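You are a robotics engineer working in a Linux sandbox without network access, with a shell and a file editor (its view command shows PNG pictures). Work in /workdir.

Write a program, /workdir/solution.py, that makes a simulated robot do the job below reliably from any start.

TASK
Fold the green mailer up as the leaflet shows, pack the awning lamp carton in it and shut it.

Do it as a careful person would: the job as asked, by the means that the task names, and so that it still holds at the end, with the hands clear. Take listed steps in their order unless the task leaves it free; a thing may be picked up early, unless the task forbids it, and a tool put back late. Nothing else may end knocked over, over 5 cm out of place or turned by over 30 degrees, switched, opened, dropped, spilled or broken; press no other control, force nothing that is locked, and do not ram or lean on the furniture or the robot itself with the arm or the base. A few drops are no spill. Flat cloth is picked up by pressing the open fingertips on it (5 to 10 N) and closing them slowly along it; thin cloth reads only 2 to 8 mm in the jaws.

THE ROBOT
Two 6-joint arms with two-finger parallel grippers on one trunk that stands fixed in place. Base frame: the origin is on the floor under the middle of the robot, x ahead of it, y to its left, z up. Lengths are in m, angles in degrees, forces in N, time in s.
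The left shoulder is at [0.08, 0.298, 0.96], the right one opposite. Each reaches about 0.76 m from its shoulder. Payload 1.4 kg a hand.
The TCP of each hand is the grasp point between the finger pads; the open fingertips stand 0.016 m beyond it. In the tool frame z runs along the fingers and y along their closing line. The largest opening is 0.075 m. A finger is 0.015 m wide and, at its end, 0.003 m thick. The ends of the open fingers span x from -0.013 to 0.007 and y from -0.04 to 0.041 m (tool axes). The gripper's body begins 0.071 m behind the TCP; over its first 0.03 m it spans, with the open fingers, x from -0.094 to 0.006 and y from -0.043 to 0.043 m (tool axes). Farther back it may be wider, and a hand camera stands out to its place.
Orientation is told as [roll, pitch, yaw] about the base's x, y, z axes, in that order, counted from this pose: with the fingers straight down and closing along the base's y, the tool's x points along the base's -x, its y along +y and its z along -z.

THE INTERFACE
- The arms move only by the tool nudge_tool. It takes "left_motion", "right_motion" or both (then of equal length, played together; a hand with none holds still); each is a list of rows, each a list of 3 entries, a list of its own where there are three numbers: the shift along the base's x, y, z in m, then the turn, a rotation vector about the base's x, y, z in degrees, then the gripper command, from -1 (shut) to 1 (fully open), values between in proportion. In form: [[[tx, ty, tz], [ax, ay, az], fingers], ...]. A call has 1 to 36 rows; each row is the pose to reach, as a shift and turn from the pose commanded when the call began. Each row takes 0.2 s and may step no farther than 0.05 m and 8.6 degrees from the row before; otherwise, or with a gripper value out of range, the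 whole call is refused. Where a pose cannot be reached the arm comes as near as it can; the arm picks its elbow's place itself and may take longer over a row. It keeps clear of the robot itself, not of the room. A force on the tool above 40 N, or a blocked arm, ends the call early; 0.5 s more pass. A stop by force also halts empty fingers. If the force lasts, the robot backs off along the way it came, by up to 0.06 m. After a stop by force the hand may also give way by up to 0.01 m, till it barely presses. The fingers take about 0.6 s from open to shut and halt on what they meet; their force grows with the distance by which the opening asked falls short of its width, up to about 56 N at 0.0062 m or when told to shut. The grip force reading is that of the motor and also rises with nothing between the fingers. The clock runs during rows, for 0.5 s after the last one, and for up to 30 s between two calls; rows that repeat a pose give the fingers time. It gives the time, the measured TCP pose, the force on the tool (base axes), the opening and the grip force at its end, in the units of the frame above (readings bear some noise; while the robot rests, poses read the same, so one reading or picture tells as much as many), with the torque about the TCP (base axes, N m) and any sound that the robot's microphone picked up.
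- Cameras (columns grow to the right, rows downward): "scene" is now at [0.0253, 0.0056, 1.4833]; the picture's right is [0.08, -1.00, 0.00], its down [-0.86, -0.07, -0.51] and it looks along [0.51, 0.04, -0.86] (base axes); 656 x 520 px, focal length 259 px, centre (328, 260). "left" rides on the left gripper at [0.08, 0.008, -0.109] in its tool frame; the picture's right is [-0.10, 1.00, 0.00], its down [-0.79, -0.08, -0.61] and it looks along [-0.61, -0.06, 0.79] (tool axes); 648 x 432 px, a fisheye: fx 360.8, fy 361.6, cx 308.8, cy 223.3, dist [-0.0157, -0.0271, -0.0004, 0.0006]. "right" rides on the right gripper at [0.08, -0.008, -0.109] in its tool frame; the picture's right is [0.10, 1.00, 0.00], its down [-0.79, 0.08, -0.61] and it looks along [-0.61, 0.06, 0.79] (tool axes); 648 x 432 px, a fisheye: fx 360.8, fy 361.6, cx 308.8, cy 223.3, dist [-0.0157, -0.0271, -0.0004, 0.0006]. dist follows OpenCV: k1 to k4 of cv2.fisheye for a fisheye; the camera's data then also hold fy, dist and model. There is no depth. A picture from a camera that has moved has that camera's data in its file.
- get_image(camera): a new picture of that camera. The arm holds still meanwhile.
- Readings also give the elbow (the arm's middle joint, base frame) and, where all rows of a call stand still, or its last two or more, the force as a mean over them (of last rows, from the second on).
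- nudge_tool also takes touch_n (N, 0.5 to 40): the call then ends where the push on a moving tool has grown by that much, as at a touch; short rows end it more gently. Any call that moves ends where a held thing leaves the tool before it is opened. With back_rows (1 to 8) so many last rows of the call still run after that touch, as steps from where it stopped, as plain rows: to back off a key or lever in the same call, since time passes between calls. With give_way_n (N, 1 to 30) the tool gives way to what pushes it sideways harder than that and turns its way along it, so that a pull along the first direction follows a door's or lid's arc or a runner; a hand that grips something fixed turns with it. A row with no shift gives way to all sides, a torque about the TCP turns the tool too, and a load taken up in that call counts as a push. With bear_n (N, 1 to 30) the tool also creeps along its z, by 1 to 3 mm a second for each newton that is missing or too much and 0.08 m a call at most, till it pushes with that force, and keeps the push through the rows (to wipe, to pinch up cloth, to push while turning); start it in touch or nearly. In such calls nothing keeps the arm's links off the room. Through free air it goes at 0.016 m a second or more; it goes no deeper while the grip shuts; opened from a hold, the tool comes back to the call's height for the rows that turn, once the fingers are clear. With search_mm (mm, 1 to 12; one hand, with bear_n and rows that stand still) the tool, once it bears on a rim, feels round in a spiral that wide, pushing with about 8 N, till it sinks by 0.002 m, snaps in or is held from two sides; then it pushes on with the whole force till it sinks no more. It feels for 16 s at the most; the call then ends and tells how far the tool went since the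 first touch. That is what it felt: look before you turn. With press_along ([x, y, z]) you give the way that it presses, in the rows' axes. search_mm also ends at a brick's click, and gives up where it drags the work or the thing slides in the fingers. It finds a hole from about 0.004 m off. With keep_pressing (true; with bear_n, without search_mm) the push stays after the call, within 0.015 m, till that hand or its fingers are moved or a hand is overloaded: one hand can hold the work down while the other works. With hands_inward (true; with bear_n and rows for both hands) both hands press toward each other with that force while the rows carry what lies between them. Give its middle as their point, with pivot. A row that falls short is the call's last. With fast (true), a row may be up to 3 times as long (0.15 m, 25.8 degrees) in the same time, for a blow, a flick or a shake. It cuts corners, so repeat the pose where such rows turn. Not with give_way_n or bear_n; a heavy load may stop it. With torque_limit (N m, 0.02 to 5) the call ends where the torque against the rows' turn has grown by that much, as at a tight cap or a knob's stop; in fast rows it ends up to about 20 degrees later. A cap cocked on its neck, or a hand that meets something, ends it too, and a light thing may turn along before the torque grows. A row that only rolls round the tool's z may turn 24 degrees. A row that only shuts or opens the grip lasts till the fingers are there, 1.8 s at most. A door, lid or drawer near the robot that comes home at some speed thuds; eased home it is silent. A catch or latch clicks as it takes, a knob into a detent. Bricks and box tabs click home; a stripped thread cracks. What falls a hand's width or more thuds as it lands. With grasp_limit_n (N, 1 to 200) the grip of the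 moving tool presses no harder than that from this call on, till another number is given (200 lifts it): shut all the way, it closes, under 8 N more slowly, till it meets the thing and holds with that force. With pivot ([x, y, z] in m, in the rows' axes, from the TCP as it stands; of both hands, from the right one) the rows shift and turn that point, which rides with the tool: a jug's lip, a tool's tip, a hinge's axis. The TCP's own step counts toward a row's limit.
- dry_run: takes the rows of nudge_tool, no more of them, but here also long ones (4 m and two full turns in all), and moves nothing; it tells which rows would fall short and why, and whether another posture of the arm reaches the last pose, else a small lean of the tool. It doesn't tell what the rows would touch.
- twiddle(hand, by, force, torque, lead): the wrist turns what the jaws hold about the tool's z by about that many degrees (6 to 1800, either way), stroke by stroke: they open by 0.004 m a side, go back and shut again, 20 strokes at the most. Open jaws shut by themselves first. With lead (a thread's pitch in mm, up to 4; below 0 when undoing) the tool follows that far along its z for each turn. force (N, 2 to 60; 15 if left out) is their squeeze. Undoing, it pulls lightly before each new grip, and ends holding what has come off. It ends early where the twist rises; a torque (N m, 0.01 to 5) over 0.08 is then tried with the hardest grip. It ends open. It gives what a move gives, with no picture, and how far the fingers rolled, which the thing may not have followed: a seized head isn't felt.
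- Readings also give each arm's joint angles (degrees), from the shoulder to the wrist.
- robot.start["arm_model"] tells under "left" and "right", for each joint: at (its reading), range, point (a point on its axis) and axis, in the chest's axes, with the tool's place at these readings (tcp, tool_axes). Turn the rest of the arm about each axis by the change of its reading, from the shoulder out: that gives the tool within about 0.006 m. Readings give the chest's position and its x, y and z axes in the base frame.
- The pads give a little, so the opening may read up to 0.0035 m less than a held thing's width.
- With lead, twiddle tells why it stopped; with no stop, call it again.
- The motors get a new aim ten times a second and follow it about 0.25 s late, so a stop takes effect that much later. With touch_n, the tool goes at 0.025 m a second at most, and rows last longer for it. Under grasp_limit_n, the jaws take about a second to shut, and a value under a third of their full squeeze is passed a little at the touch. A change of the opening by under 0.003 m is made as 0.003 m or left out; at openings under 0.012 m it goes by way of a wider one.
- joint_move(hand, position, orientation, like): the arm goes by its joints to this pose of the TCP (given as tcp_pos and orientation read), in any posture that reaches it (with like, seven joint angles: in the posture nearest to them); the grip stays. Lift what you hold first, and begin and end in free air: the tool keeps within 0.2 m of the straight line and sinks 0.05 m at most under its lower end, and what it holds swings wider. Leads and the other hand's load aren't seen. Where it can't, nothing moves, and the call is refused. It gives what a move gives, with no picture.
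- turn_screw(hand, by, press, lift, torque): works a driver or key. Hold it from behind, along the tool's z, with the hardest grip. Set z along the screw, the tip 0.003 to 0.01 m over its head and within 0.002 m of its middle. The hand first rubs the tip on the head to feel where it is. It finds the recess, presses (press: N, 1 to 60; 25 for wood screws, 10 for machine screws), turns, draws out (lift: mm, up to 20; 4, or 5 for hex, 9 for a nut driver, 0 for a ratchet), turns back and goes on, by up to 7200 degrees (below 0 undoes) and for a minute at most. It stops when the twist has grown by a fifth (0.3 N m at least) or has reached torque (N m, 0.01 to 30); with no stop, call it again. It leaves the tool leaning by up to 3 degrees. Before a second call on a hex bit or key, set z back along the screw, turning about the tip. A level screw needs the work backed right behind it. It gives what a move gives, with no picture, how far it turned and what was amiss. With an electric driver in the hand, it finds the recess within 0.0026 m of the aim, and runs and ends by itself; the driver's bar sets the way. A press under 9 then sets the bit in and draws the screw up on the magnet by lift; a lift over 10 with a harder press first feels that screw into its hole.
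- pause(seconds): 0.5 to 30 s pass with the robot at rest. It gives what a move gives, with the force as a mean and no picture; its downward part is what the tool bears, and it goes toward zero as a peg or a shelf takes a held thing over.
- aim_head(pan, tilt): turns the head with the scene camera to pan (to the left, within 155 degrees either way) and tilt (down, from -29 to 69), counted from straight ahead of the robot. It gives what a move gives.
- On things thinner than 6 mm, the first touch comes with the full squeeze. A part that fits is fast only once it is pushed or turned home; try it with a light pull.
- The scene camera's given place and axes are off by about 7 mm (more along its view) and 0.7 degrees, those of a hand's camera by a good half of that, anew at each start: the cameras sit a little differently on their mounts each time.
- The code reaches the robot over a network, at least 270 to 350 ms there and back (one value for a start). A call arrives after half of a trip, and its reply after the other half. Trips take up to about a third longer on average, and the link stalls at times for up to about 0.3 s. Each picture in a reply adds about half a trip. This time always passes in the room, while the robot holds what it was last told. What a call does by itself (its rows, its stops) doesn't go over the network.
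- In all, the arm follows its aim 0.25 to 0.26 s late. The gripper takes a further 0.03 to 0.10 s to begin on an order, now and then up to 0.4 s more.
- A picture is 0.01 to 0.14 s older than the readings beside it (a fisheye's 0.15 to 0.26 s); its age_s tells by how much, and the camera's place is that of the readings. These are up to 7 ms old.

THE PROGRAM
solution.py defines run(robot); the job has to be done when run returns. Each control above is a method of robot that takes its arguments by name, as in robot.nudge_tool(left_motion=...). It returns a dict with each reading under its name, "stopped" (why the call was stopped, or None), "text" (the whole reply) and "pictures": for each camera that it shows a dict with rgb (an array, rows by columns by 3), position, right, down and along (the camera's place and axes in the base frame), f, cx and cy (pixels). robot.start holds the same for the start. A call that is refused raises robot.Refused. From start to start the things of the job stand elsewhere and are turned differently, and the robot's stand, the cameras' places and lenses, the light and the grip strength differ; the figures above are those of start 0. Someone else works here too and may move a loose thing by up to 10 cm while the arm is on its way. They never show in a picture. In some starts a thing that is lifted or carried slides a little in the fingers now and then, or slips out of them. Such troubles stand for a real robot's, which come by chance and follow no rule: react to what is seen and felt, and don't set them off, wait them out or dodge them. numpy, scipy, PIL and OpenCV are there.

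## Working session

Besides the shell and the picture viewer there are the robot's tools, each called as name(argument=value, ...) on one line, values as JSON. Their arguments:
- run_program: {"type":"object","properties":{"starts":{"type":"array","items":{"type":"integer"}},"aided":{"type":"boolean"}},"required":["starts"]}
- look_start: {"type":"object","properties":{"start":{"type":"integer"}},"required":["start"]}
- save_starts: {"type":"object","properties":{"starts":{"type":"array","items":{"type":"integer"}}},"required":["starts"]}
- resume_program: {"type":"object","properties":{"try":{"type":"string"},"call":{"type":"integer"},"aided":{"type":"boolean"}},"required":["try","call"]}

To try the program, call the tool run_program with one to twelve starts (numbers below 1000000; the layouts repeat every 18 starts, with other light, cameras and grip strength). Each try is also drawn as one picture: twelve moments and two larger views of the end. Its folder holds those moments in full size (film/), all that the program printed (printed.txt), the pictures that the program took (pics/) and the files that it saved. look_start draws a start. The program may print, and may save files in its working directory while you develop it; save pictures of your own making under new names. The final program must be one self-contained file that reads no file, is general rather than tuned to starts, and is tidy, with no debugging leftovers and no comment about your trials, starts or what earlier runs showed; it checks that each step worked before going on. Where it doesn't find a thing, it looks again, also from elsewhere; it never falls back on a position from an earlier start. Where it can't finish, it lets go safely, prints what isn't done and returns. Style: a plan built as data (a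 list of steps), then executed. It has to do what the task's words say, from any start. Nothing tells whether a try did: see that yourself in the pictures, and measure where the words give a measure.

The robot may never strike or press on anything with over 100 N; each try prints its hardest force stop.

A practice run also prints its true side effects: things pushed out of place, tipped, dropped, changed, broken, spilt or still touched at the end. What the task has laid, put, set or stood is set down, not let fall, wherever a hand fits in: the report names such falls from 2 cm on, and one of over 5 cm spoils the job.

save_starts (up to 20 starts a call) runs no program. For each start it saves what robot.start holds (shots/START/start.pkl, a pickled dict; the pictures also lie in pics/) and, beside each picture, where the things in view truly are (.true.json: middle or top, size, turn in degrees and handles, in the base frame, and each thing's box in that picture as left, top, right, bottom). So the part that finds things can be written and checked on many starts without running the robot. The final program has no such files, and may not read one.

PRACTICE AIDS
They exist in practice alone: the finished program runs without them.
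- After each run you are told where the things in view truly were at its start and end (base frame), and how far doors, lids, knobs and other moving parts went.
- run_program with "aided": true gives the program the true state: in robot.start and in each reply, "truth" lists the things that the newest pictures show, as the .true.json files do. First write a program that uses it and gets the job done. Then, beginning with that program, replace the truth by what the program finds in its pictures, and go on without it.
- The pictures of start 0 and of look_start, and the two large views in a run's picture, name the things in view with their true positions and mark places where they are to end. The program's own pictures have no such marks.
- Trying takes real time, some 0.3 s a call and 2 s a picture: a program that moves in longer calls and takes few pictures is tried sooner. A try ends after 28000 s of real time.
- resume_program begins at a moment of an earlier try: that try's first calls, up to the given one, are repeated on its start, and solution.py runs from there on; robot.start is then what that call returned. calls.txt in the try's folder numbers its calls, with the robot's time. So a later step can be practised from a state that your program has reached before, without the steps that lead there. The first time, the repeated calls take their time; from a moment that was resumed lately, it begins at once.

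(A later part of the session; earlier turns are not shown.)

```bash
cd /workdir && cat exp/steps.py
```

```text
def crease(name, angles={}):
    """A panel's crease in the mailer's frame: a point on it, and its direction."""
    parent, point, axis, _ = PANELS[name]
    M = fold(angles)[parent]
    return apply(M, vec(*point, CARD / 2)), M[:3, :3] @ vec(*axis, 0)


def steps(a, b, size):
    return np.linspace(a, b, int(np.ceil(abs(b - a) / size)) + 1)[1:]


def along(w, distance):
    return w.but(shift=distance * w.T[:3, 2])


def slack(w):
    return w.but(push=(0, 0, 0), twist=(0, 0, 0))


def place_at(x, y, yaw):
    return pose(rz(np.radians(yaw)), (x, y, 0.74))


def rim_planes(outline):
    corners = cv2.convexHull(np.float32(outline))[:, 0].astype(float)
    edges = np.roll(corners, -1, 0) - corners
    normals = edges[:, ::-1] * (1, -1) / np.linalg.norm(edges, axis=1, keepdims=True)
    return normals, np.sum(normals * corners, 1)


RIMS = {name: rim_planes(panel[3]) for name, panel in PANELS.items()}


def beside(name, points):
    """How far outside a panel's rim points of the flat blank lie; below 0 on the panel."""
    return (points[:, :2] @ RIMS[name][0].T - RIMS[name][1]).max(1)


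def card_clearance(placed, points):
    """How far points lie from the nearest panel."""
    local = {name: apply(inverse(M), points) for name, M in placed.items()}
    return np.min([np.hypot(np.maximum(beside(name, p), 0), p[:, 2] - CARD / 2) for name, p in local.items()], 0) - CARD / 2


def room(job, arm, w, placed=None, whole=False):
    """How much room an arm has at a way: to its joints' limits, the robot's body, the table, the other arm and the card."""
    q, turning = solve(arm.side, job.box @ w.T)
    read, other = q - arm.offset + arm.strain(q, w.carried(job.box)), job.other(arm)
    centres, as_read = balls(arm.side, q, w.opening), balls(arm.side, read, w.opening)
    radius = BALL_RADIUS - (0 if whole else WORKING)
    found = [0.15 * min(turning, (read - JOINT_LOW).min(), (JOINT_HIGH - read).min(), 1.35 - abs(q[4])), body_clearance(arm.side, as_read),
             (centres[:, 2] - radius - job.box[2, 3]).min(), arm_clearance(as_read, balls(other.side, other.aim, other.opening))]
    if placed:
        found.append((card_clearance(placed, apply(inverse(job.box), centres)) - radius).min())
    return min(found)


def first_with_room(job, arm, options, make, need=0.012):
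    """The first option whose ways leave the arm room enough, else the one that leaves most.
    `make` gives an option's ways, each with the crease angles that have changed by then."""
    rooms = []
    for option in options:
        rooms.append(min(room(job, arm, w, fold({**job.angle, **angles})) for w, angles in make(option)))
        if rooms[-1] >= need:
            break
    if max(rooms) < need or len(rooms) > 1: print('   option', int(np.argmax(rooms)), 'of', len(options), round(max(rooms), 3))
    return options[int(np.argmax(rooms))]


def by_joints(job, arm, a, b):
    """Ways from one way to another with the tool's place going straight and the wrist's joints turning evenly."""
    qa, qb = (solve(arm.side, job.box @ w.T)[0] for w in (a, b))
    count = int(max(gap(a.T, b.T)[0] / 0.045, np.abs(qb - qa).max() / 0.135)) + 1
    return [Way(pose(job.box[:3, :3].T @ forward(arm.side, qa + t * (qb - qa))[:3, :3], a.toward(b, t).T[:3, 3]),
                a.toward(b, t).opening) for t in np.arange(1, count + 1) / count]


def travel(job, arm, goal):
    """Takes the hand through free air, by the shortest of some detours that keeps it clear of everything."""
    if goal.opening < arm.opening - 0.01:
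        job.go(arm, slack(job.now(arm)).but(opening=goal.opening), grip=200)
    here, placed = slack(job.now(arm)), fold(job.angle)

    def lifted(w, height, shift):
        return w.but(shift=UP * max(0, height - w.T[2, 3]) + shift)

    shifts = [vec(0, 0, 0), -0.05 * AWAY, 0.07 * arm.out - 0.03 * AWAY, 0.04 * AWAY]
    routes = [[here, lifted(here, h, a), lifted(goal, h, b), goal] for h in (0.08, 0.12, 0.16, 0.2, 0.25) for a in shifts for b in shifts]
    routes.sort(key=lambda r: sum(gap(a.T, b.T)[0] for a, b in zip(r, r[1:])))
    ends = [(w.T[:3, 3], room(job, arm, w, placed, True)) for w in (here, goal)]
    best, most = None, -np.inf
    for route in routes:
        path, spare = [w for a, b in zip(route, route[1:]) for w in by_joints(job, arm, a, b)], 0.0
        for w in path:
            need = min([0.025] + [free - 0.002 + 0.15 * np.linalg.norm(w.T[:3, 3] - p) for p, free in ends])
            spare = min(spare, room(job, arm, w, placed, True) - need)
            if spare <= most:
                break
        if spare > most:
            best, most = path, spare
        if most == 0:
            break
    if most < 0 or min(f for _, f in ends) < 0.005: print('   travel spare', round(most, 3), [round(f, 3) for _, f in ends])
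    job.go(arm, *best, step=0.047, degrees=8.2)


def park(job, arm):
    job.refresh()
    travel(job, arm, way(vec(0.3, -0.46 * MIRROR[arm.side], 0.95), leaning(vec(-1, 0, 0), 0, vec(-1, 0, 0)), OPEN).carried(inverse(job.box)))


def pry(job, arm, name, root, out, length, camera, slants=range(0, 41, 4), level=2.0):
    """Starts a flat panel: one finger holds its root down, the other lifts its end by friction."""
    job.refresh()
    width = length + 0.0015

    def at(option, r, z, lean, push=(0, 0, 0), opening=width):
        a = np.radians(option[1])
        return way(root + r * out + (z + 0.006 * abs(np.sin(a))) * UP, leaning(out, lean, camera) @ ry(-a), opening, out if lean > 0 else -out, push=push)

    option = first_with_room(job, arm, [(tilt, slant) for tilt in (40, 34) for slant in slants], lambda o: [
        (w, {}) for w in (at(o, length, 0.06, 6), at(o, length, 0, 6), at(o, length, 0, 2, -11 * UP), at(o, 0, 0, -o[0], -11 * UP), at(o, 0, 0.04, -o[0], opening=OPEN))])
    travel(job, arm, at(option, length + 0.007, 0.05, level + 4))
    job.look(arm)
    job.go(arm, at(option, length + 0.007, 0.02, level + 4), step=0.02)
    job.look(arm)
    press = -min(14, *(0.054 / give(job, arm, at(option, 0, 0, a), UP) for a in (-1, -option[0]))) * UP
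    job.go(arm, at(option, length + 0.007, 0.005, level + 4), at(option, length + 0.007, 0, level + 4), at(option, length + 0.007, 0, level + 4, -3.5 * UP),
           at(option, length - 0.002, 0, level + 4, -3.5 * UP - 2.5 * out), *[at(option, length - 0.002, 0, level + 4 * (1 - t), t * press - out) for t in (0.5, 0.75, 1, 1)], step=0.004)
    job.show('levelled')
    tilted = [at(option, -0.0035, 0.003 + 0.0025 * np.sin(np.radians(a)), -a, press).but(opening=0) for a in np.linspace(0, option[0], 11)]
    job.go(arm, job.now(arm).but(opening=0), *tilted, grip=round(-0.45 * press[2], 1), must=False); print('   press', press[2].round(1), option)
    job.show('tilted')
    here = job.now(arm).but(opening=OPEN)
    here = here.but(shift=(OPEN - width) / 2 * np.sign(here.T[:3, 1] @ out) * here.T[:3, 1])
    job.go(arm, here.but(push=0.5 * here.push), slack(here).but(shift=0.005 * UP), slack(here).but(shift=0.04 * UP), at(option, 0, 0.07, -10, opening=OPEN), grip=200)
    job.show('pried')
    job.refresh()
    if job.angle[name] < 8 and level != -0.5:
        return pry(job, arm, name, root, out, length, camera, slants, {2.0: 4.0, 4.0: -0.5}[level])
    job.expect(job.angle[name] > 8, 'pry')


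def hold(job, arm, spot, postures, force=10, opening=0, ahead={}):
    """Presses the floor down with the fingertips; a posture is (bearing of the camera from the robot's side outward, lean)."""
    job.refresh()

    def make(posture):
        a = np.radians(posture[0])
        camera = np.sin(a) * arm.out - np.cos(a) * AWAY
        return way(spot + 0.004 * UP, leaning(camera, posture[1], camera), opening)

    w = make(first_with_room(job, arm, postures, lambda p: [(make(p), ahead), (make(p).but(shift=0.08 * UP), {})]))
    force = min(force, 0.055 / give(job, arm, w, UP))
    travel(job, arm, w.but(shift=0.07 * UP))
    job.look(arm)
    job.go(arm, w.but(shift=0.016 * UP, pace=0.025), w.but(pace=GENTLE), *[w.but(push=-f * force * UP) for f in (0.1, 0.3, 0.6, 1)])
    job.show('holds')


def let_go(job, arm):
    here = job.now(arm)
    free = slack(here)
    top = first_with_room(job, arm, [free.but(shift=h * UP + d * (arm.out - AWAY)) for h in (0.12, 0.09, 0.06) for d in (0, 0.02)], lambda w: [(w, {})])
    job.go(arm, here.but(push=0.5 * here.push), free, free.but(shift=0.03 * UP), top)


def spring(name, angle):
    """The moment with which a crease pushes back when it is first folded to an angle."""
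    length = {"front": 0.21, "back": 0.21, "lid": 0.19, "flap": 0.185, "ear": 0.058, "outer": 0.133, "wing": 0.12, "inner": 0.127}
    return STIFFNESS * length[name.split()[-1]] * np.radians(angle - 0.62 * max(0, angle - 15))


STIFFNESS = 1.1
FINGER_PROFILE = np.array([(-0.07, -0.094, 0.027), (-0.055, -0.075, 0.025), (-0.033, -0.045, 0.016), (-0.0111, -0.026, 0.0073), (0.016, -0.0076, 0.0025)])
SHUT_FINGERS = np.array([(x, side * np.interp(z, *FINGER_PROFILE[:, [0, 2]].T), z - TIP) for z in np.linspace(-0.07, 0.016, 44)
                         for x in np.linspace(np.interp(z, *FINGER_PROFILE[:, :2].T), 0.006, 9) for side in (-1, 1)])


def behind(names, angles, point, R):
    """Where the tip of shut fingers is when they touch panels from outside, as near to a point of the first as can be."""
    placed = fold(angles)
    tip, normal = apply(placed[names[0]], point), placed[names[0]][:3, 2]
    sunk = 0.0
    for name in names:
        points = apply(inverse(placed[name]), tip + SHUT_FINGERS @ R.T)
        sunk = max([sunk, *points[beside(name, points) < 0, 2]])
    return tip - sunk * normal, normal


def settle(job, arm, most=8):
    """Pushes harder or softer, by as much as the hand has stopped short of its way or gone beyond it."""
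    here = job.now(arm)
    if not here.push.any():
        return
    direction = job.box[:3, :3] @ unit(here.push)
    J = jacobian(arm.side, arm.joints + arm.offset)[:3]
    short = (arm.wanted().T - arm.measured())[:3, 3] @ direction
    more = np.clip(short / (direction @ (J / JOINT_STIFFNESS) @ J.T @ direction), 0, most)
    if short > 0.002:
        print('   settle', round(short * 1000, 1), 'mm', np.linalg.norm(here.push).round(1), '+', more.round(1), 'N')
        job.go(arm, *[here.but(push=here.push + t * more * unit(here.push)) for t in (0.5, 1, 1)])


def sweep(job, arm, name, near, far, postures, to, also=(), wait=0, slant=0):
    """Shut fingers get behind a panel and fold it. They touch at `near`, or toward `far` while the table is in the way."""
    job.refresh()
    pivot, axis = crease(name, job.angle)

    def at(angle, R, loaded=True):
        R = R @ ry(-np.radians(slant) * (angle - start) / (to - start))
        for t in np.linspace(0, 1, 13):
            tip, normal = behind((name, *also), {**job.angle, name: angle}, vec(*near, 0) * (1 - t) + t * vec(*far, 0), R)
            if tip[2] >= 0.005:
                break
        lever = max(np.cross(tip - pivot, normal) @ axis, 0.035)
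        return way(np.maximum(tip, (-1, -1, 0.004)), R, 0, push=loaded * normal * spring(name, angle) / lever)

    start = job.angle[name]
    M = fold(job.angle)[name]
    outward = M[:3, :3] @ unit(vec(*far, 0) - vec(*near, 0))
    flat = M[2, 2] > 0.85
    aside = unit(outward * (1, 1, 0)) if flat else unit(0.6 * outward - M[:3, 2] * (1, 1, 0))
    k = first_with_room(job, arm, range(len(postures)), lambda k: [w for R in [postures[k]] for w in (
        (at(start, R).but(shift=0.018 * aside), {}), (at(start, R).but(shift=0.018 * aside + 0.05 * UP), {}),
        *[(at(a, R), {name: a}) for a in np.linspace(start, to, 5)])], need=0.012)
    R = postures[k]
    under = at(start, R, False)
    travel(job, arm, under.but(shift=0.018 * aside + 0.05 * UP))
    job.look(arm)
    path = [at(a, R) for a in steps(start, to, 7)]
    approach = [under.but(shift=a * aside + b * UP, pace=c) for a, b, c in ((0.018, 0.015, STEADY), (0.013, 0.003, GENTLE), (0, 0, 0.006))]
    if flat:
        approach = slip_under(under, aside)
    job.go(arm, *approach, *path[:3], step=0.015)
    job.show('started')
    approach, path = [], path[3:]
    job.go(arm, *approach, *path, path[-1], step=0.015)
    settle(job, arm)
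    job.show('swept')
    if wait:
        job.note(job.robot.pause(seconds=wait))
    rest = rest_after(to) - 10
    free = at(rest, R, False)
    job.go(arm, *[at(a, R, False) for a in steps(to, rest, 25)], along(free, -0.03).but(shift=0.01 * UP), along(free, -0.04).but(shift=0.06 * UP), step=0.02)
    job.show('left')


def slanted(R, slants):
    return [R @ ry(-np.radians(a)) for a in slants]


def ear_hold(name, angles, slant, opening, deep=0.0):
    """A hand about a back ear, its fingers slanting from the ear's length toward the wall's top."""
    M, s = fold(angles)[name], MIRROR[name.split()[0]]
    a = np.radians(slant)
    R = M[:3, :3] @ aim(vec(-s * np.cos(a), -np.sin(a), 0), vec(s * np.sin(a), -np.cos(a), 0))
    return way(apply(M, vec(s * (EAR_U + 0.04), HALF_V + 0.03, CARD / 2)) + (0.008 + deep) * R[:, 2], R, opening)


# The course of a roll: all three creases together, the outer wall, the hand's lean, its push inward and down.
ROLL = np.array([(100, 30, 55, 0.3, 0), (140, 55, 55, 0.5, 0), (158, 72, 48, 1.2, 0.3), (178, 91, 30, 2.2, 0.8),
                 (205, 91, 18, 1, 1.8), (235, 91, 0, 0, 2), (270, 91, 0, 0, 2)])


def roll(job, arm, stay, v=-0.012):
    """One finger rolls the inner wall over the ears and down while the other raises the outer wall; then they squeeze it home."""
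    job.refresh()
    names = outer, top, inner = [f"{arm.side} {n}" for n in ("outer", "top", "inner")]
    s, first = MIRROR[arm.side], vec(*(job.angle[n] for n in names))
    start = first.sum()

    def course(turned):
        return [np.interp(turned, ROLL[:, 0], column) for column in ROLL.T[1:]]

    def angles(turned):
        rise, done = course(turned)[0], min(1, (turned - start) / max(20, 150 - start))
        return dict(zip(names, (1 - done) * first * turned / start + done * vec(rise, (turned - rise) / 2, (turned - rise) / 2)))

    def at(turned, slant, loaded=True):
        _, lean, inward, down = course(turned)
        R, placed = leaning(arm.out, lean, -AWAY) @ ry(-np.radians(slant)), fold(angles(turned))
        tip = behind([inner], angles(turned), vec(s * (INNER_U + 0.044), v, 0), R)[0]
        across = R[:, 1] * np.sign(R[:, 1] @ arm.out)
        to_wall = -apply(inverse(placed[outer]), tip)[2] / min(-1e-3, placed[outer][:3, 2] @ across)
        opening = np.interp(turned, (145, 165), (OPEN, min(OPEN, to_wall)))
        return way(tip, R, opening, -arm.out, push=-loaded * (inward * arm.out + down * UP))

    slant = first_with_room(job, arm, range(6, 35, 4), lambda g: [(at(start, g).but(shift=0.02 * arm.out), {})] + [
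        (at(a, g), angles(a)) for a in (140, 160, 200, 235, 270)])
    beside_it = at(start, slant, False).but(shift=0.02 * arm.out)
    travel(job, arm, beside_it.but(shift=0.02 * arm.out + 0.03 * UP))
    job.look(arm)
    job.go(arm, beside_it, *[at(a, slant) for a in steps(start, 180, 7)], step=0.015, grip=20)
    settle(job, arm)
    job.show('over')
    job.go(arm, *[at(a, slant) for a in steps(180, 225, 6)], step=0.015)
    job.show('half')
    job.go(arm, *[at(a, slant) for a in steps(225, 270, 6)], *[at(270, slant).but(opening=0)] * 3, step=0.015)
    job.show('squeezed')
    job.expect(0.004 < arm.opening < 0.015, 'roll')
    job.go(arm, *[at(270, slant).but(opening=0, push=-3 * UP)] * 2, grip=200)
    if not stay:
        unpinch(job, arm)


def slip_under(under, aside):
    """Ways by which shut fingers come down beside a raised edge and slide under it along the table."""
    low = under.but(shift=-0.002 * UP)
    return [under.but(shift=0.018 * aside + 0.015 * UP, pace=STEADY), low.but(shift=0.015 * aside, pace=GENTLE),
            low.but(shift=0.015 * aside, push=-1.5 * UP), low.but(push=-UP - aside, pace=0.005)]


def unpinch(job, arm):
    here = slack(job.now(arm))
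    job.go(arm, here, here.but(opening=0.03), here.but(opening=0.03), along(here, -0.06).but(opening=0.03, shift=0.02 * UP), grip=200)
    job.show('let go')


def give(job, arm, w, direction):
    """How far the soft joints let the tool yield for each newton from a direction."""
    J = jacobian(arm.side, solve(arm.side, job.box @ w.T)[0])[:3]
    return np.linalg.norm((J / JOINT_STIFFNESS) @ J.T @ job.box[:3, :3] @ direction)


def slide(job, arm, goal, spot=vec(0, 0, 0)):
    """Two fingertips press on the floor and slide the mailer over the table."""
    job.refresh()
    hold(job, arm, spot, [(b, l) for l in (5, 15, 25) for b in (0, 30, 60)], 8, OPEN)
    for _ in range(3):
        job.refresh()
        shift = job.box[:3, :3].T @ (goal - job.box)[:3, 3]
        if np.linalg.norm(shift) < 0.007:
            break
        try:
            job.go(arm, job.now(arm).but(shift=shift), step=0.008)
        except Failed:
            job.go(arm, job.now(arm).but(push=-7 * UP))
        job.show('slid')
    job.refresh()
    relax(job, arm)


def relax(job, arm):
    """Takes the sideways strain out of an arm."""
    here = job.now(arm)
    job.go(arm, here.but(shift=(inverse(job.box) @ arm.measured() - here.T)[:3, 3] * (0.8, 0.8, 0)), step=0.01)


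def rest_after(angle):
    return 0.59 * max(0, angle - 15)


def raise_back(job, arm, stay, wait=0, goal=None):
    """Pinches a back ear and turns the back wall up by it; to stay, presses the ear down on the floor."""
    job.refresh()
    name, start = arm.side + " back ear", dict(job.angle)

    def angles(t, option):
        return {**start, "back": (1 - t) * start["back"] + t * option[0], name: start[name] + min(1, 2 * t) * (option[1] - start[name])}

    def at(t, option, loaded=True):
        moment = spring("back", angles(t, option)["back"]) * min(1, 3 * t)
        w = ear_hold(name, angles(t, option), option[2], 0)
        press = -loaded * stay * min(1, 4 * t) * (0.25 + 0.75 * t ** 6) * min(14, 0.055 / give(job, arm, w, UP)) * UP
        return w.but(push=press, twist=loaded * RIGHT * moment * (1 - stay * t ** 6) + np.cross(-0.05 * arm.out, press))

    options = [(wall, ear, slant) for wall in ((90,) if stay else (91, 84, 77, 70, 60, 50)) for ear in ((min(start[name], 88), 80, 72) if stay else (90, 60, 35)) for slant in (range(48, 31, -4) if stay else range(56, -9, -8))]
    option = first_with_room(job, arm, options, lambda o: [
        (along(at(0, o), -0.06).but(opening=0.04), {}), (at(0, o).but(opening=0.04), {}), (at(1, o), angles(1, o))], need=0.008 if stay else 0.012)
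    print('   stroke', option)
    around = at(0, option).but(opening=0.036)
    travel(job, arm, along(around, -0.06))
    job.look(arm)
    held = around.but(opening=0)
    job.go(arm, along(around, -0.04), around, held, held, held, step=0.02, grip=200 if stay else 25)
    job.show('pinched')
    job.expect(0.0005 < arm.opening < 0.006, 'pinch')
    if goal is not None and (gap(job.box, goal)[0] > 0.012 or gap(job.box, goal)[1] > 0.06):
        job.go(arm, job.now(arm).carried(inverse(job.box) @ goal), step=0.012)
        job.box = goal
    path = [at(t, option) for t in steps(0, 1, 0.05)]
    job.go(arm, *path, path[-1], step=0.015)
    job.show('stands')
    if not stay:
        if wait:
            job.note(job.robot.pause(seconds=wait))
        rest = max(0, (rest_after(option[0]) * (1 + wait / 240) - start["back"]) / (option[0] - start["back"]))
        job.go(arm, *[at(t, option, False) for t in steps(1, rest, 0.15)], step=0.015)
        unpinch(job, arm)


def drag(job, arm, goal):
    """Pinches an upright back ear and draws the flat blank to a place by it."""
    job.refresh()
    if gap(job.box, goal)[0] < 0.015 and gap(job.box, goal)[1] < 0.06:
        return
    name, moved = arm.side + " back ear", inverse(job.box) @ goal
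    slant = first_with_room(job, arm, (0, -8, 8, -16, -24), lambda g: [(along(ear_hold(name, job.angle, g, 0.04), -d).carried(M), {}) for d in (0, 0.06) for M in (np.eye(4), moved)])
    around = ear_hold(name, job.angle, slant, 0.036)
    travel(job, arm, along(around, -0.06))
    job.look(arm)
    held = around.but(opening=0)
    job.go(arm, along(around, -0.04), around, held, held, held, step=0.02, grip=200)
    job.expect(0.0005 < arm.opening < 0.006, 'pinch')
    for _ in range(2):
        job.refresh()
        job.go(arm, job.now(arm).carried(inverse(job.box) @ goal), step=0.015)
        job.show('dragged')
    job.refresh()
    relax(job, arm)
    unpinch(job, arm)


def stand_by(job, arm):
    """Lifts a hand and takes it aside, out of the other's way."""
    job.refresh()
    if arm.push.any():
        let_go(job, arm)
    travel(job, arm, way(0.24 * arm.out - 0.04 * AWAY + 0.15 * UP, leaning(arm.out - AWAY, 25, 0.3 * arm.out - AWAY), OPEN))
```

```bash
cd /workdir && cat exp/job.py exp/x6.py exp/m4.py src/model.py src/motion.py
```

```text
import pickle
np.set_printoptions(precision=4, suppress=True, linewidth=170)
_out=open('log.txt','w')
def print(*a): _out.write(' '.join(map(str,a))+'\n'); _out.flush()
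SIM=globals().get('SIM')
GRID=[vec(0,0,0,a,b,c)*np.pi/180 for a in sorted(np.arange(-7.5,7.6,1.5),key=abs) for b in sorted(np.arange(-7.5,7.6,1.5),key=abs) for c in (0,-4,4)]
SHORT={'front wall':'front','back wall':'back','lid':'lid','tuck flap':'flap'}
for _s in SIDES:
    SHORT.update({_s+' front ear':_s+' front ear',_s+' back ear':_s+' back ear',_s+' outer wall':_s+' outer',_s+' wall top':_s+' top',_s+' inner wall':_s+' inner',_s+' lid wing':_s+' wing'})
ABBR={n:''.join(w[0] for w in n.split()).upper() if ' ' in n else n for n in PANELS}
class Failed(Exception): pass
class Job(Rig):
    def __init__(self,robot):
        super().__init__(robot); self.angles={n:0.0 for n in PANELS if n!='floor'}; self.when={}; self.calls=0; self.log=[]; self.states={}; self.seen=set(); self.t0=time.time(); self.memo={}; self.shown={}
        self.truth(robot.start); self.box=self.true_box; self.angle=dict(self.angles)
        if not (SIM and SIM.P.get('blind')) and 'STATE' not in globals():
            for s,a in self.arms.items(): a.mount=fit_mount(View(robot.start['pictures'][s]),s,0.075)[0]
        if 'STATE' in globals():
            st=pickle.loads(STATE)
            for s in SIDES: self.arms[s].__dict__.update(st.pop(s))
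            self.__dict__.update(st)
    def truth(self,r):
        for t in r.get('truth') or []:
            n=t['name'][13:]
            if t['name']=='green mailer': self.true_box=pose(rz(np.radians(t['yaw'])),[t['centre'][0],t['centre'][1],0.74]); self.tilt=(t['tilt'],round(t['centre'][2]*1e3-741.5))
            elif n in SHORT: self.angles[SHORT[n]]=t['now']; self.when[SHORT[n]]=self.calls
            elif 'carton' in t['name']: self.carton=t
    def state(self): return pickle.dumps({**{s:vars(self.arms[s]) for s in SIDES},**{k:getattr(self,k) for k in ('calls','seen','box','angle','angles','true_box','memo')}})
    def note(self,r):
        (super().note(r) if 'left_opening' in r else None); self.truth(r); self.calls+=1; self.states[self.calls]=self.state()
        extra=[l for l in r['text'].split('\n') if l.strip() and not l.startswith(('left_','right_','chest','head','time_s','stops so far','left joints','right joints'))]
        if extra and not r.get('pictures'): print('   TEXT',self.calls,' '.join(extra)[:230])
        self.log.append(dict(call=self.calls,want={s:a.want for s,a in self.arms.items()},offset={s:a.offset for s,a in self.arms.items()},r=r,box=self.true_box,angles=dict(self.angles)))
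    def go(self,arm,*ways,step=FAST,degrees=0,must=True,**kw):
        ways=[w.but(pace=min(w.pace,step)) for w in ways]
        for w in ways:
            q,room=solve(arm.side,self.box@w.T)
            if room<0 and not SIM: print('   NO ROOM',arm.side,np.degrees(q).round()); break
        self.expect(self.move({arm:[w.carried(self.box) for w in ways]},**kw) or not must,'stopped')
    def expect(self,ok,what):
        if not ok: raise Failed(what)
    def now(self,arm): return arm.wanted().carried(inverse(self.box))
    def tips(self,arm):
        T=inverse(self.true_box)@(SIM.body(arm.side+'T') if SIM else arm.measured())
        return apply(T,vec(0,0,TIP))
    def show(self,tag,**kw):
        if not SIM and globals().get('PICS') and tag not in ('tilted','pinched'):
            for c in PICS: self.note(self.robot.get_image(camera=c))
        B=self.true_box
        print(f"[{self.calls}] {tag} {self.reply['time_s']:.0f}s @{B[0,3]*1e3:.0f},{B[1,3]*1e3:.0f},{np.degrees(np.arctan2(B[1,0],B[0,0])):.0f}"+(f' tilt{self.tilt}' if self.tilt[0] or abs(self.tilt[1])>1 else ''),
              ' '.join(f"{s[0]}{(self.tips(a)*1e3).round().astype(int).tolist()}w{a.opening*1e3:.0f}".replace(' ','') for s,a in self.arms.items() if self.tips(a)[2]<0.2),
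              ' '.join(f'{ABBR[k]}={v:.0f}' for k,v in self.angles.items() if abs(v-self.shown.get(k,0))>2.5))
        self.shown={k:v if abs(v-self.shown.get(k,0))>2.5 else self.shown.get(k,0) for k,v in self.angles.items()}
        if SIM and SIM.P.get('film'): SIM.film.append((tag,SIM.shot(**{**SIM.P.get('view',{}),**kw})))
    def look(self,arm):
        s=arm.side
        if SIM and SIM.P.get('blind'):
            self.note(self.robot.pause(seconds=0.2)); self.box=self.true_box; self.angle=dict(self.angles); e=SIM.P.get('err',0)
            arm.offset=solve(s,pose(p=SIM.rng.normal(0,e,3))@SIM.body(s+'T'))[0]-arm.joints; return
        r=self.robot.get_image(camera=s); self.note(r); V=View(r['pictures'][s]); self.box=self.true_box; self.angle=dict(self.angles)
        first=s not in self.seen; self.seen.add(s); q=arm.joints; M=arm.mount; dq0=arm.offset; C0=inverse(arm.measured()@M)@self.box; x0=np.zeros(6)
        if first:
            k=best_overlap(V,[nudged(x)@C0 for x in GRID],fold(self.angle))
            F=Fit([(V,lambda x:nudged(x)@C0)],lambda x:self.angle,[0.015]*3+[0.07]*3,GRID[k],reaches=(24,16,10,6))
            x0=solve(s,self.box@inverse(nudged(F.x)@C0)@inverse(M))[0]-q-dq0
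        F=Fit([(V,lambda x:inverse(forward(s,q+dq0+x)@M)@self.box)],lambda x:self.angle,np.radians([1,1,1,2,2,2])*(3 if first else 0.6),x0,reaches=(20,12,6,3))
        before=arm.measured()
        if F.count>30: arm.offset=dq0+F.x
        print('   look',s,F.count,round(F.rms,2),np.degrees(arm.offset).round(1),'moved',(self.box[:3,:3].T@(arm.measured()-before)[:3,3]*1000).round(1))
        self.states[self.calls]=self.state()
    def refresh(self): self.box=self.true_box; self.angle=dict(self.angles)
def run(robot):
    job=Job(robot)
    try: main(job)
    except Failed as e: job.show('FAILED '+str(e))
    except Exception:
        import traceback; print(traceback.format_exc())
    if not SIM: pickle.dump(dict(log=job.log,states=job.states),open('log.pkl','wb')); print('real',round(time.time()-job.t0))
    return job
def probe(job):
    import re
    L,R=job.arms['left'],job.arms['right']; park(job,R); rng=np.random.default_rng(1); out=[]
    while len(out)<260:
        b=np.radians(rng.uniform(-110,110)); toward=vec(-np.cos(b),np.sin(b),0); c=np.radians(rng.uniform(-130,130)); cam=vec(-np.cos(c),np.sin(c),0)
        Rm=leaning(toward,rng.uniform(0,48),cam); y=rng.uniform(-0.02,0.45); w=rng.choice([0,0,OPEN]); down=len(out)%3==2
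        x,z=(rng.uniform(0.17,0.3),0.96) if down else (0.42,rng.choice([0.745,0.76,0.78,0.8,0.83,0.86]))
        W=[way(vec(x,y,z)+k*(vec(0,0,-0.006) if down else vec(-0.007,0,0)),Rm,w).T for k in range(36)]
        Q=[solve('left',T) for T in W]; k=next((i for i,(q,r) in enumerate(Q) if r<0.03),36); cl=[body_clearance('left',balls('left',q,w)) for q,_ in Q[:k]]
        if k<8 or min(cl)>0.0 or cl[0]<0.04: continue
        C=L.command; rows=[[(T[:3,3]-C[:3,3]).tolist(),np.degrees(rotvec(T[:3,:3]@C[:3,:3].T)).tolist(),float(2*w/OPEN-1)] for T in W[:k]]
        try: out.append(('body',2*w/OPEN-1,{'left':W[:k]},job.robot.dry_run(left_motion=rows)['text']))
        except Exception as e: print('refused',e); out.append(None)
    pickle.dump([o for o in out if o],open('probes.pkl','wb'))
def staged(job,L):
    go=job.go
    def go2(arm,*ways,**kw):
        if len(ways)>12 and kw.get('step')==0.015:
            n=len(ways)
            for a,b in ((0,n-8),(n-8,n-6),(n-6,n-4),(n-4,n)): go(arm,*ways[a:b],**kw); job.show('stage'); print('      F',job.reply['left_wrist_force'],'err',((inverse(job.box)@arm.measured()-job.now(arm).T)[:3,3]*1e3).round())
        else: go(arm,*ways,**kw)
    job.go=go2
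    try: sweep(job,L,'front',(0.02,-0.113),(0.02,-0.1285),[leaning(-AWAY,l,L.out) for l in (25,20,15,10)],job.memo['to'],(),job.memo['wait'],30)
    finally: job.go=go
def main(job):
    if job.box[1,3]>0.2: return probe(job)
    L,R=job.arms['left'],job.arms['right']; o=L.out
    f=job.robot.start['pictures']['scene']['f']; print('f',f); job.memo.update(to=170 if int(f*10)%2 or SIM else 170,wait=0)
    across=[(b,l) for l in (25,35,45) for b in (90,70,50,30)]; far=[(b,l) for l in (40,35,46) for b in (90,70,50,30)]
    def flap(a): g=MIRROR[a.side]; return (sweep,a,a.side+' outer',(g*0.158,-0.005),(g*0.238,-0.005),slanted(leaning(a.out,40,-AWAY),range(8,41,4)),92,(a.side+' top',a.side+' inner'))
    def front_ear(a): g=MIRROR[a.side]; return (sweep,a,a.side+' front ear',(g*0.148,-0.1),(g*0.166,-0.1),[leaning(a.out,l,c) for l in (15,25,35,5) for c in (a.out,a.out-0.5*AWAY,a.out-AWAY)],168)
    P=[(park,L),(pry,R,'right inner',R.out*INNER_U,R.out,0.061,-AWAY,range(4,41,4)),(park,R),(pry,L,'front',0.035*o-HALF_V*AWAY,-AWAY,0.0629,o,(0,10,20,30)),(stand_by,L),(hold,R,-0.07*o+0.02*AWAY,far),(staged,L),
       front_ear(L),(stand_by,R),(hold,L,0.02*o-0.005*AWAY,across),front_ear(R),flap(R),(roll,R,False),(park,R),(let_go,L),(park,L)]
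    for k,(f,*args) in enumerate(P):
        print('==',k,f.__name__,args[0].side,args[1] if len(args)>1 and isinstance(args[1],str) else ''); f(job,*args)
def leave(job,arm): let_go(job,arm); park(job,arm)
def plan(job):
    s=job.memo.setdefault('side','left' if job.box[1,3]>0 else 'right'); L=job.arms[s]; R=job.other(L); o=L.out; m=MIRROR[s]; t=R.side
    W=(SIM and SIM.P.get('W')) or globals().get('WORK',(0.40,0.17,-91)); W=(W[0],-m*W[1],W[2] if m<0 else -180-W[2])
    x1=job.memo.setdefault('x1',min(W[0],job.box[0,3]))
    across=[(b,l) for l in (25,35,45) for b in (90,70,50,30)]; far=[(b,l) for l in (40,35,46) for b in (90,70,50,30)]
    def flap(a): g=MIRROR[a.side]; return (sweep,a,a.side+' outer',(g*0.158,-0.005),(g*0.238,-0.005),slanted(leaning(a.out,40,-AWAY),range(8,41,4)),92,(a.side+' top',a.side+' inner'))
    def front_ear(a): g=MIRROR[a.side]; return (sweep,a,a.side+' front ear',(g*0.148,-0.1),(g*0.166,-0.1),[leaning(a.out,l,c) for l in (15,25,35,5) for c in (a.out,a.out-0.5*AWAY,a.out-AWAY)],168)
    def back_ear(a): g=MIRROR[a.side]; return (sweep,a,a.side+' back ear',(g*0.147,0.093),(g*0.1665,0.093),slanted(leaning(a.out,40,-AWAY),range(0,41,4)),170)
    def back_ear_up(a): g=MIRROR[a.side]; return (sweep,a,a.side+' back ear',(g*0.147,0.105),(g*0.1665,0.105),[leaning(-AWAY+k*a.out,l,-AWAY+c*a.out) for l in (25,35) for k in (0,0.5) for c in (0,1,5)],168)
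    def pry_ear(a): return (pry,L,a.side+' back ear',a.out*EAR_U+0.093*AWAY,a.out,0.0624,-AWAY)
    def pry_flap(a): return (pry,L,a.side+' inner',a.out*INNER_U,a.out,0.061,-AWAY,range(12,41,4))
    def holder(a): return (hold,a,0.05*a.out-0.015*AWAY,across)
    return [(park,R),pry_ear(L),holder(R),back_ear(L),(let_go,R),(park,R),(drag,L,place_at(x1,*W[1:])),      #0..6
      pry_ear(R),holder(L),back_ear(R),(stand_by,L),                                       #6..10
      holder(R),(raise_back,L,False),(raise_back,L,False,30),(leave,R),                             #11..14
      (slide,L,place_at(*W)),(let_go,L),pry_flap(L),pry_flap(R),                                    #15..18
      (pry,L,'front',0.035*o-HALF_V*AWAY,-AWAY,0.0629,o,(0,10,20,30)),(stand_by,L),                 #19..20
      (hold,R,-0.07*o+0.014*AWAY,far),
      (sweep,L,'front',(-m*0.02,-0.113),(-m*0.02,-0.1285),[leaning(-AWAY,l,o) for l in (35,30,25,20,15,10)],job.memo.setdefault('front',150 if job.box[1,3]>0.19 else 140),(),30,38),
      front_ear(L),(stand_by,R),(hold,L,0.02*o-0.005*AWAY,across),front_ear(R),(let_go,L),          #23..27
      (raise_back,L,True,0,place_at(W[0]+0.01,*W[1:])),flap(R),(roll,R,True),                             #28..29
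      (unpinch,L),back_ear_up(L),flap(L),(roll,L,False),(park,L),(unpinch,R),(park,R)]
def main(job):
    P=plan(job); a,b=(SIM and SIM.P.get('range')) or globals().get('RANGE',(0,99))
    for k,(f,*args) in list(enumerate(P))[a:b]:
        print('==',k,f.__name__,args[0].side,args[1] if len(args)>1 and isinstance(args[1],str) else ''); f(job,*args)


# The mailer's frame: origin on the table under the middle of its floor, u to the right, v toward the lid, z up.
CARD = 0.003
HALF_U, HALF_V, WALL = 0.1083, 0.0665, 0.063
EAR_U, WING_U, TOP_U, INNER_U, END_U = 0.105, 0.0965, 0.1713, 0.1782, 0.2392
LID_V, FLAP_V, END_V = 0.1294, 0.2591, 0.3153


def both_halves(points):
    return points + [(-u, v) for u, v in points[::-1]]


def make_panels():
    """name: (parent, point on the crease, direction of the crease, outline in the flat blank)"""
    panels = {
        "floor": (None, (0, 0), (1, 0), both_halves([(HALF_U, -HALF_V), (HALF_U, HALF_V)])),
        "front": ("floor", (0, -HALF_V), (-1, 0), both_halves(
            [(0.003, -0.119), (0.008, -0.1225), (0.0108, -LID_V), (EAR_U, -LID_V), (EAR_U, -HALF_V)])),
        "back": ("floor", (0, HALF_V), (1, 0), both_halves([(EAR_U, HALF_V), (EAR_U, LID_V)])),
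        "lid": ("back", (0, LID_V), (1, 0), both_halves([(WING_U, LID_V), (WING_U, FLAP_V)])),
        "flap": ("lid", (0, FLAP_V), (1, 0), both_halves(
            [(0.0925, FLAP_V), (0.0918, 0.299), (0.0888, 0.3065), (0.083, 0.3122), (0.075, END_V)])),
    }
    ear = [(EAR_U, 0.0695), (0.162, 0.0695), (0.1674, 0.0745), (0.1674, 0.1118), (0.145, 0.1243), (EAR_U, 0.1272)]
    wing = [(WING_U, 0.133), (0.106, 0.1343), (0.1175, 0.1408), (0.131, 0.155), (0.141, 0.170), (0.1507, 0.188),
            (0.1507, 0.233), (WING_U, 0.2527)]
    for side, s in MIRROR.items():
        def add(name, parent, crease, outline):
            panels[f"{side} {name}"] = (parent, (s * crease, 0), (0, -s), [(s * u, v) for u, v in outline])
        add("front ear", "front", EAR_U, [(u, -v) for u, v in ear])
        add("back ear", "back", EAR_U, ear)
        add("outer", "floor", HALF_U, [(HALF_U, -HALF_V), (TOP_U, -HALF_V), (TOP_U, HALF_V), (HALF_U, HALF_V)])
        add("top", f"{side} outer", TOP_U, [(TOP_U, -0.0635), (INNER_U, -0.0635), (INNER_U, 0.0635), (TOP_U, 0.0635)])
        add("inner", f"{side} top", INNER_U, [(INNER_U, -0.0632), (END_U, -0.0602), (END_U, 0.0602), (INNER_U, 0.0632)])
        add("wing", "lid", WING_U, wing)
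    return panels


PANELS = make_panels()


def fold(angles):
    """Where each panel of the flat blank gets to, for crease angles in degrees."""
    placed = {"floor": np.eye(4)}
    for name, (parent, point, axis, _) in PANELS.items():
        if parent:
            R, pivot = turn(vec(*axis, 0) * np.radians(angles.get(name, 0.0))), vec(*point, CARD / 2)
            placed[name] = placed[parent] @ pose(R, pivot - R @ pivot)
    return placed


def trace_outline(outline, step=0.005):
    """Points along an outline with the outward direction at each, and the closed outline in short pieces."""
    corners = np.array(outline, float)
    following = np.roll(corners, -1, 0)
    sense = np.sign(np.sum(corners[:, 0] * following[:, 1] - corners[:, 1] * following[:, 0]))
    points, outward, ring = [], [], []
    for a, b in zip(corners, following):
        n, d = max(1, round(np.linalg.norm(b - a) / step)), unit(b - a)
        points += [a + (b - a) * (i + 0.5) / n for i in range(n)]
        outward += [sense * vec(d[1], -d[0])] * n
        ring += [a + (b - a) * i / n for i in range(0, n, 3)]
    return [np.column_stack([x, np.full(len(x), z)]) for x, z in ((points, CARD / 2), (outward, 0), (ring, CARD / 2))]


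OUTLINES = {name: trace_outline(panel[3]) for name, panel in PANELS.items()}


UP, RIGHT, AWAY = vec(0, 0, 1), vec(1, 0, 0), vec(0, 1, 0)
OPEN, TIP = 0.075, 0.0155
FAST, STEADY, GENTLE = 0.047, 0.015, 0.004
JOINT_FRICTION = np.radians([0.4, 0.88, 0.95, 1.05, 0.95, 1.0])
JOINT_STIFFNESS = vec(75, 75, 75, 13, 13, 10)


class Way:
    """A point on a hand's way: the tool's pose, the opening, the force and moment with which the fingertips push,
    and the longest row by which it is approached."""

    def __init__(self, T, opening, push=(0, 0, 0), twist=(0, 0, 0), pace=FAST):
        self.T, self.opening, self.push, self.twist, self.pace = T, opening, vec(*push), vec(*twist), pace

    def carried(self, M):
        return self.but(T=M @ self.T, push=M[:3, :3] @ self.push, twist=M[:3, :3] @ self.twist)

    def but(self, shift=(0, 0, 0), **changes):
        return Way(**{**vars(self), "T": pose(p=shift) @ self.T, **changes})

    def toward(self, other, t):
        return Way(blend(self.T, other.T, t), other.opening if other.opening == 0 else
                   (1 - t) * self.opening + t * other.opening,
                   (1 - t) * self.push + t * other.push, (1 - t) * self.twist + t * other.twist)


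def way(tip, R, opening, finger=None, **more):
    """The fingertips' middle at `tip`, or the inner edge of the end of the finger that lies toward `finger`."""
    across = 0 if finger is None else np.sign(R[:, 1] @ finger) * opening / 2
    return Way(pose(R, tip - R @ vec(0, across, TIP)), opening, **more)


def leaning(toward, degrees, camera):
    """Tool axes with the wrist leaning from the vertical toward a level direction."""
    a = np.radians(degrees)
    return aim(-np.sin(a) * unit(toward) - np.cos(a) * UP, camera)


def about(point, axis, degrees):
    R = turn(unit(axis) * np.radians(degrees))
    return pose(R, point - R @ point)


class Arm:
    """One arm: what it was told, what it reads, and how its true joint angles differ from those."""

    def __init__(self, side, reply):
        self.side, self.out = side, MIRROR[side] * RIGHT
        self.offset = np.zeros(6)
        self.note(reply)
        self.asked = self.opening
        self.restart(reply)

    def note(self, reply):
        self.joints = solve(self.side, read_pose(reply, self.side))[0]
        self.opening, self.squeeze = reply[self.side + "_opening"], reply[self.side + "_gripper_force"]

    def restart(self, reply):
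        self.command, self.want, self.aim = read_pose(reply, self.side), self.joints, self.joints
        self.lead, self.push, self.twist = np.zeros(6), np.zeros(3), np.zeros(3)

    def catch_up(self):
        """Infers what the arm is commanded to, after the robot has cut a motion short."""
        self.want, self.push, self.twist = self.joints, np.zeros(3), np.zeros(3)
        self.aim = self.joints + JOINT_FRICTION * self.lead
        self.command = forward(self.side, self.aim)

    def measured(self):
        return forward(self.side, self.joints + self.offset)

    def wanted(self):
        return Way(forward(self.side, self.want + self.offset), self.asked, self.push, self.twist)

    def command_for(self, goal):
        """The pose to command so that the soft joints, against their friction, bring the tool to the goal."""
        q = np.clip(solve(self.side, goal.T)[0] - self.offset, JOINT_LOW, JOINT_HIGH)
        self.lead = np.clip(self.lead + (q - self.want) / np.radians(0.25), -1, 1)
        self.want, self.asked, self.push, self.twist = q, goal.opening, goal.push, goal.twist
        self.aim = np.clip(q + JOINT_FRICTION * self.lead + self.strain(q, goal), JOINT_LOW, JOINT_HIGH)
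        return forward(self.side, self.aim)

    def strain(self, q, goal):
        """How far the joints yield under the push of a way."""
        wrench = np.r_[goal.push, goal.twist + np.cross(TIP * goal.T[:3, 2], goal.push)]
        return jacobian(self.side, q).T @ wrench / JOINT_STIFFNESS if wrench.any() else 0.0


class Rig:
    """The robot's two arms."""

    def __init__(self, robot):
        self.robot, self.reply = robot, robot.start
        self.arms = {side: Arm(side, robot.start) for side in SIDES}

    def note(self, reply):
        self.reply = reply
        for arm in self.arms.values():
            arm.note(reply)
            if reply["stopped"]:
                arm.restart(reply)

    def other(self, arm):
        return self.arms["left" if arm.side == "right" else "right"]

    def move(self, ways, grip=None):
        """Takes each arm through its list of ways, given in the base frame; tells whether it got through unstopped."""
        count = max(map(len, ways.values()))
        ways = {arm: [arm.wanted()] + path + path[-1:] * (count - len(path)) for arm, path in ways.items()}
        rows = {arm: [] for arm in ways}
        last = {arm: arm.command for arm in ways}

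        def parts(pairs, length, angle):
            return max(int(max(d / length, np.degrees(a) / angle)) + 1 for d, a in (gap(A, B) for A, B in pairs))

        for k in range(count):
            n = parts([(path[k].T, path[k + 1].T) for path in ways.values()], min(p[k + 1].pace for p in ways.values()), 8)
            for i in range(n):
                goals = {arm: arm.command_for(path[k].toward(path[k + 1], (i + 1) / n)) for arm, path in ways.items()}
                m = parts([(last[arm], goals[arm]) for arm in ways], 0.049, 8.4)
                for arm in ways:
                    rows[arm] += [(blend(last[arm], goals[arm], (j + 1) / m), arm.asked) for j in range(m)]
                last = goals
        for k in range(0, max(map(len, rows.values())), 36):
            motions = {"grasp_limit_n": grip} if grip else {}
            for arm in ways:
                C, arm.command = arm.command, rows[arm][k:k + 36][-1][0]
                motions[arm.side + "_motion"] = [
                    [(T[:3, 3] - C[:3, 3]).tolist(), np.degrees(rotvec(T[:3, :3] @ C[:3, :3].T)).tolist(),
                     float(np.clip(2 * opening / OPEN - 1, -1, 1))] for T, opening in rows[arm][k:k + 36]]
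            self.note(self.robot.nudge_tool(**motions))
            if self.reply["stopped"]:
                return False
            if "out of reach" in self.reply["text"]:
                for arm in ways:
                    arm.catch_up()
                return False
        return True
```

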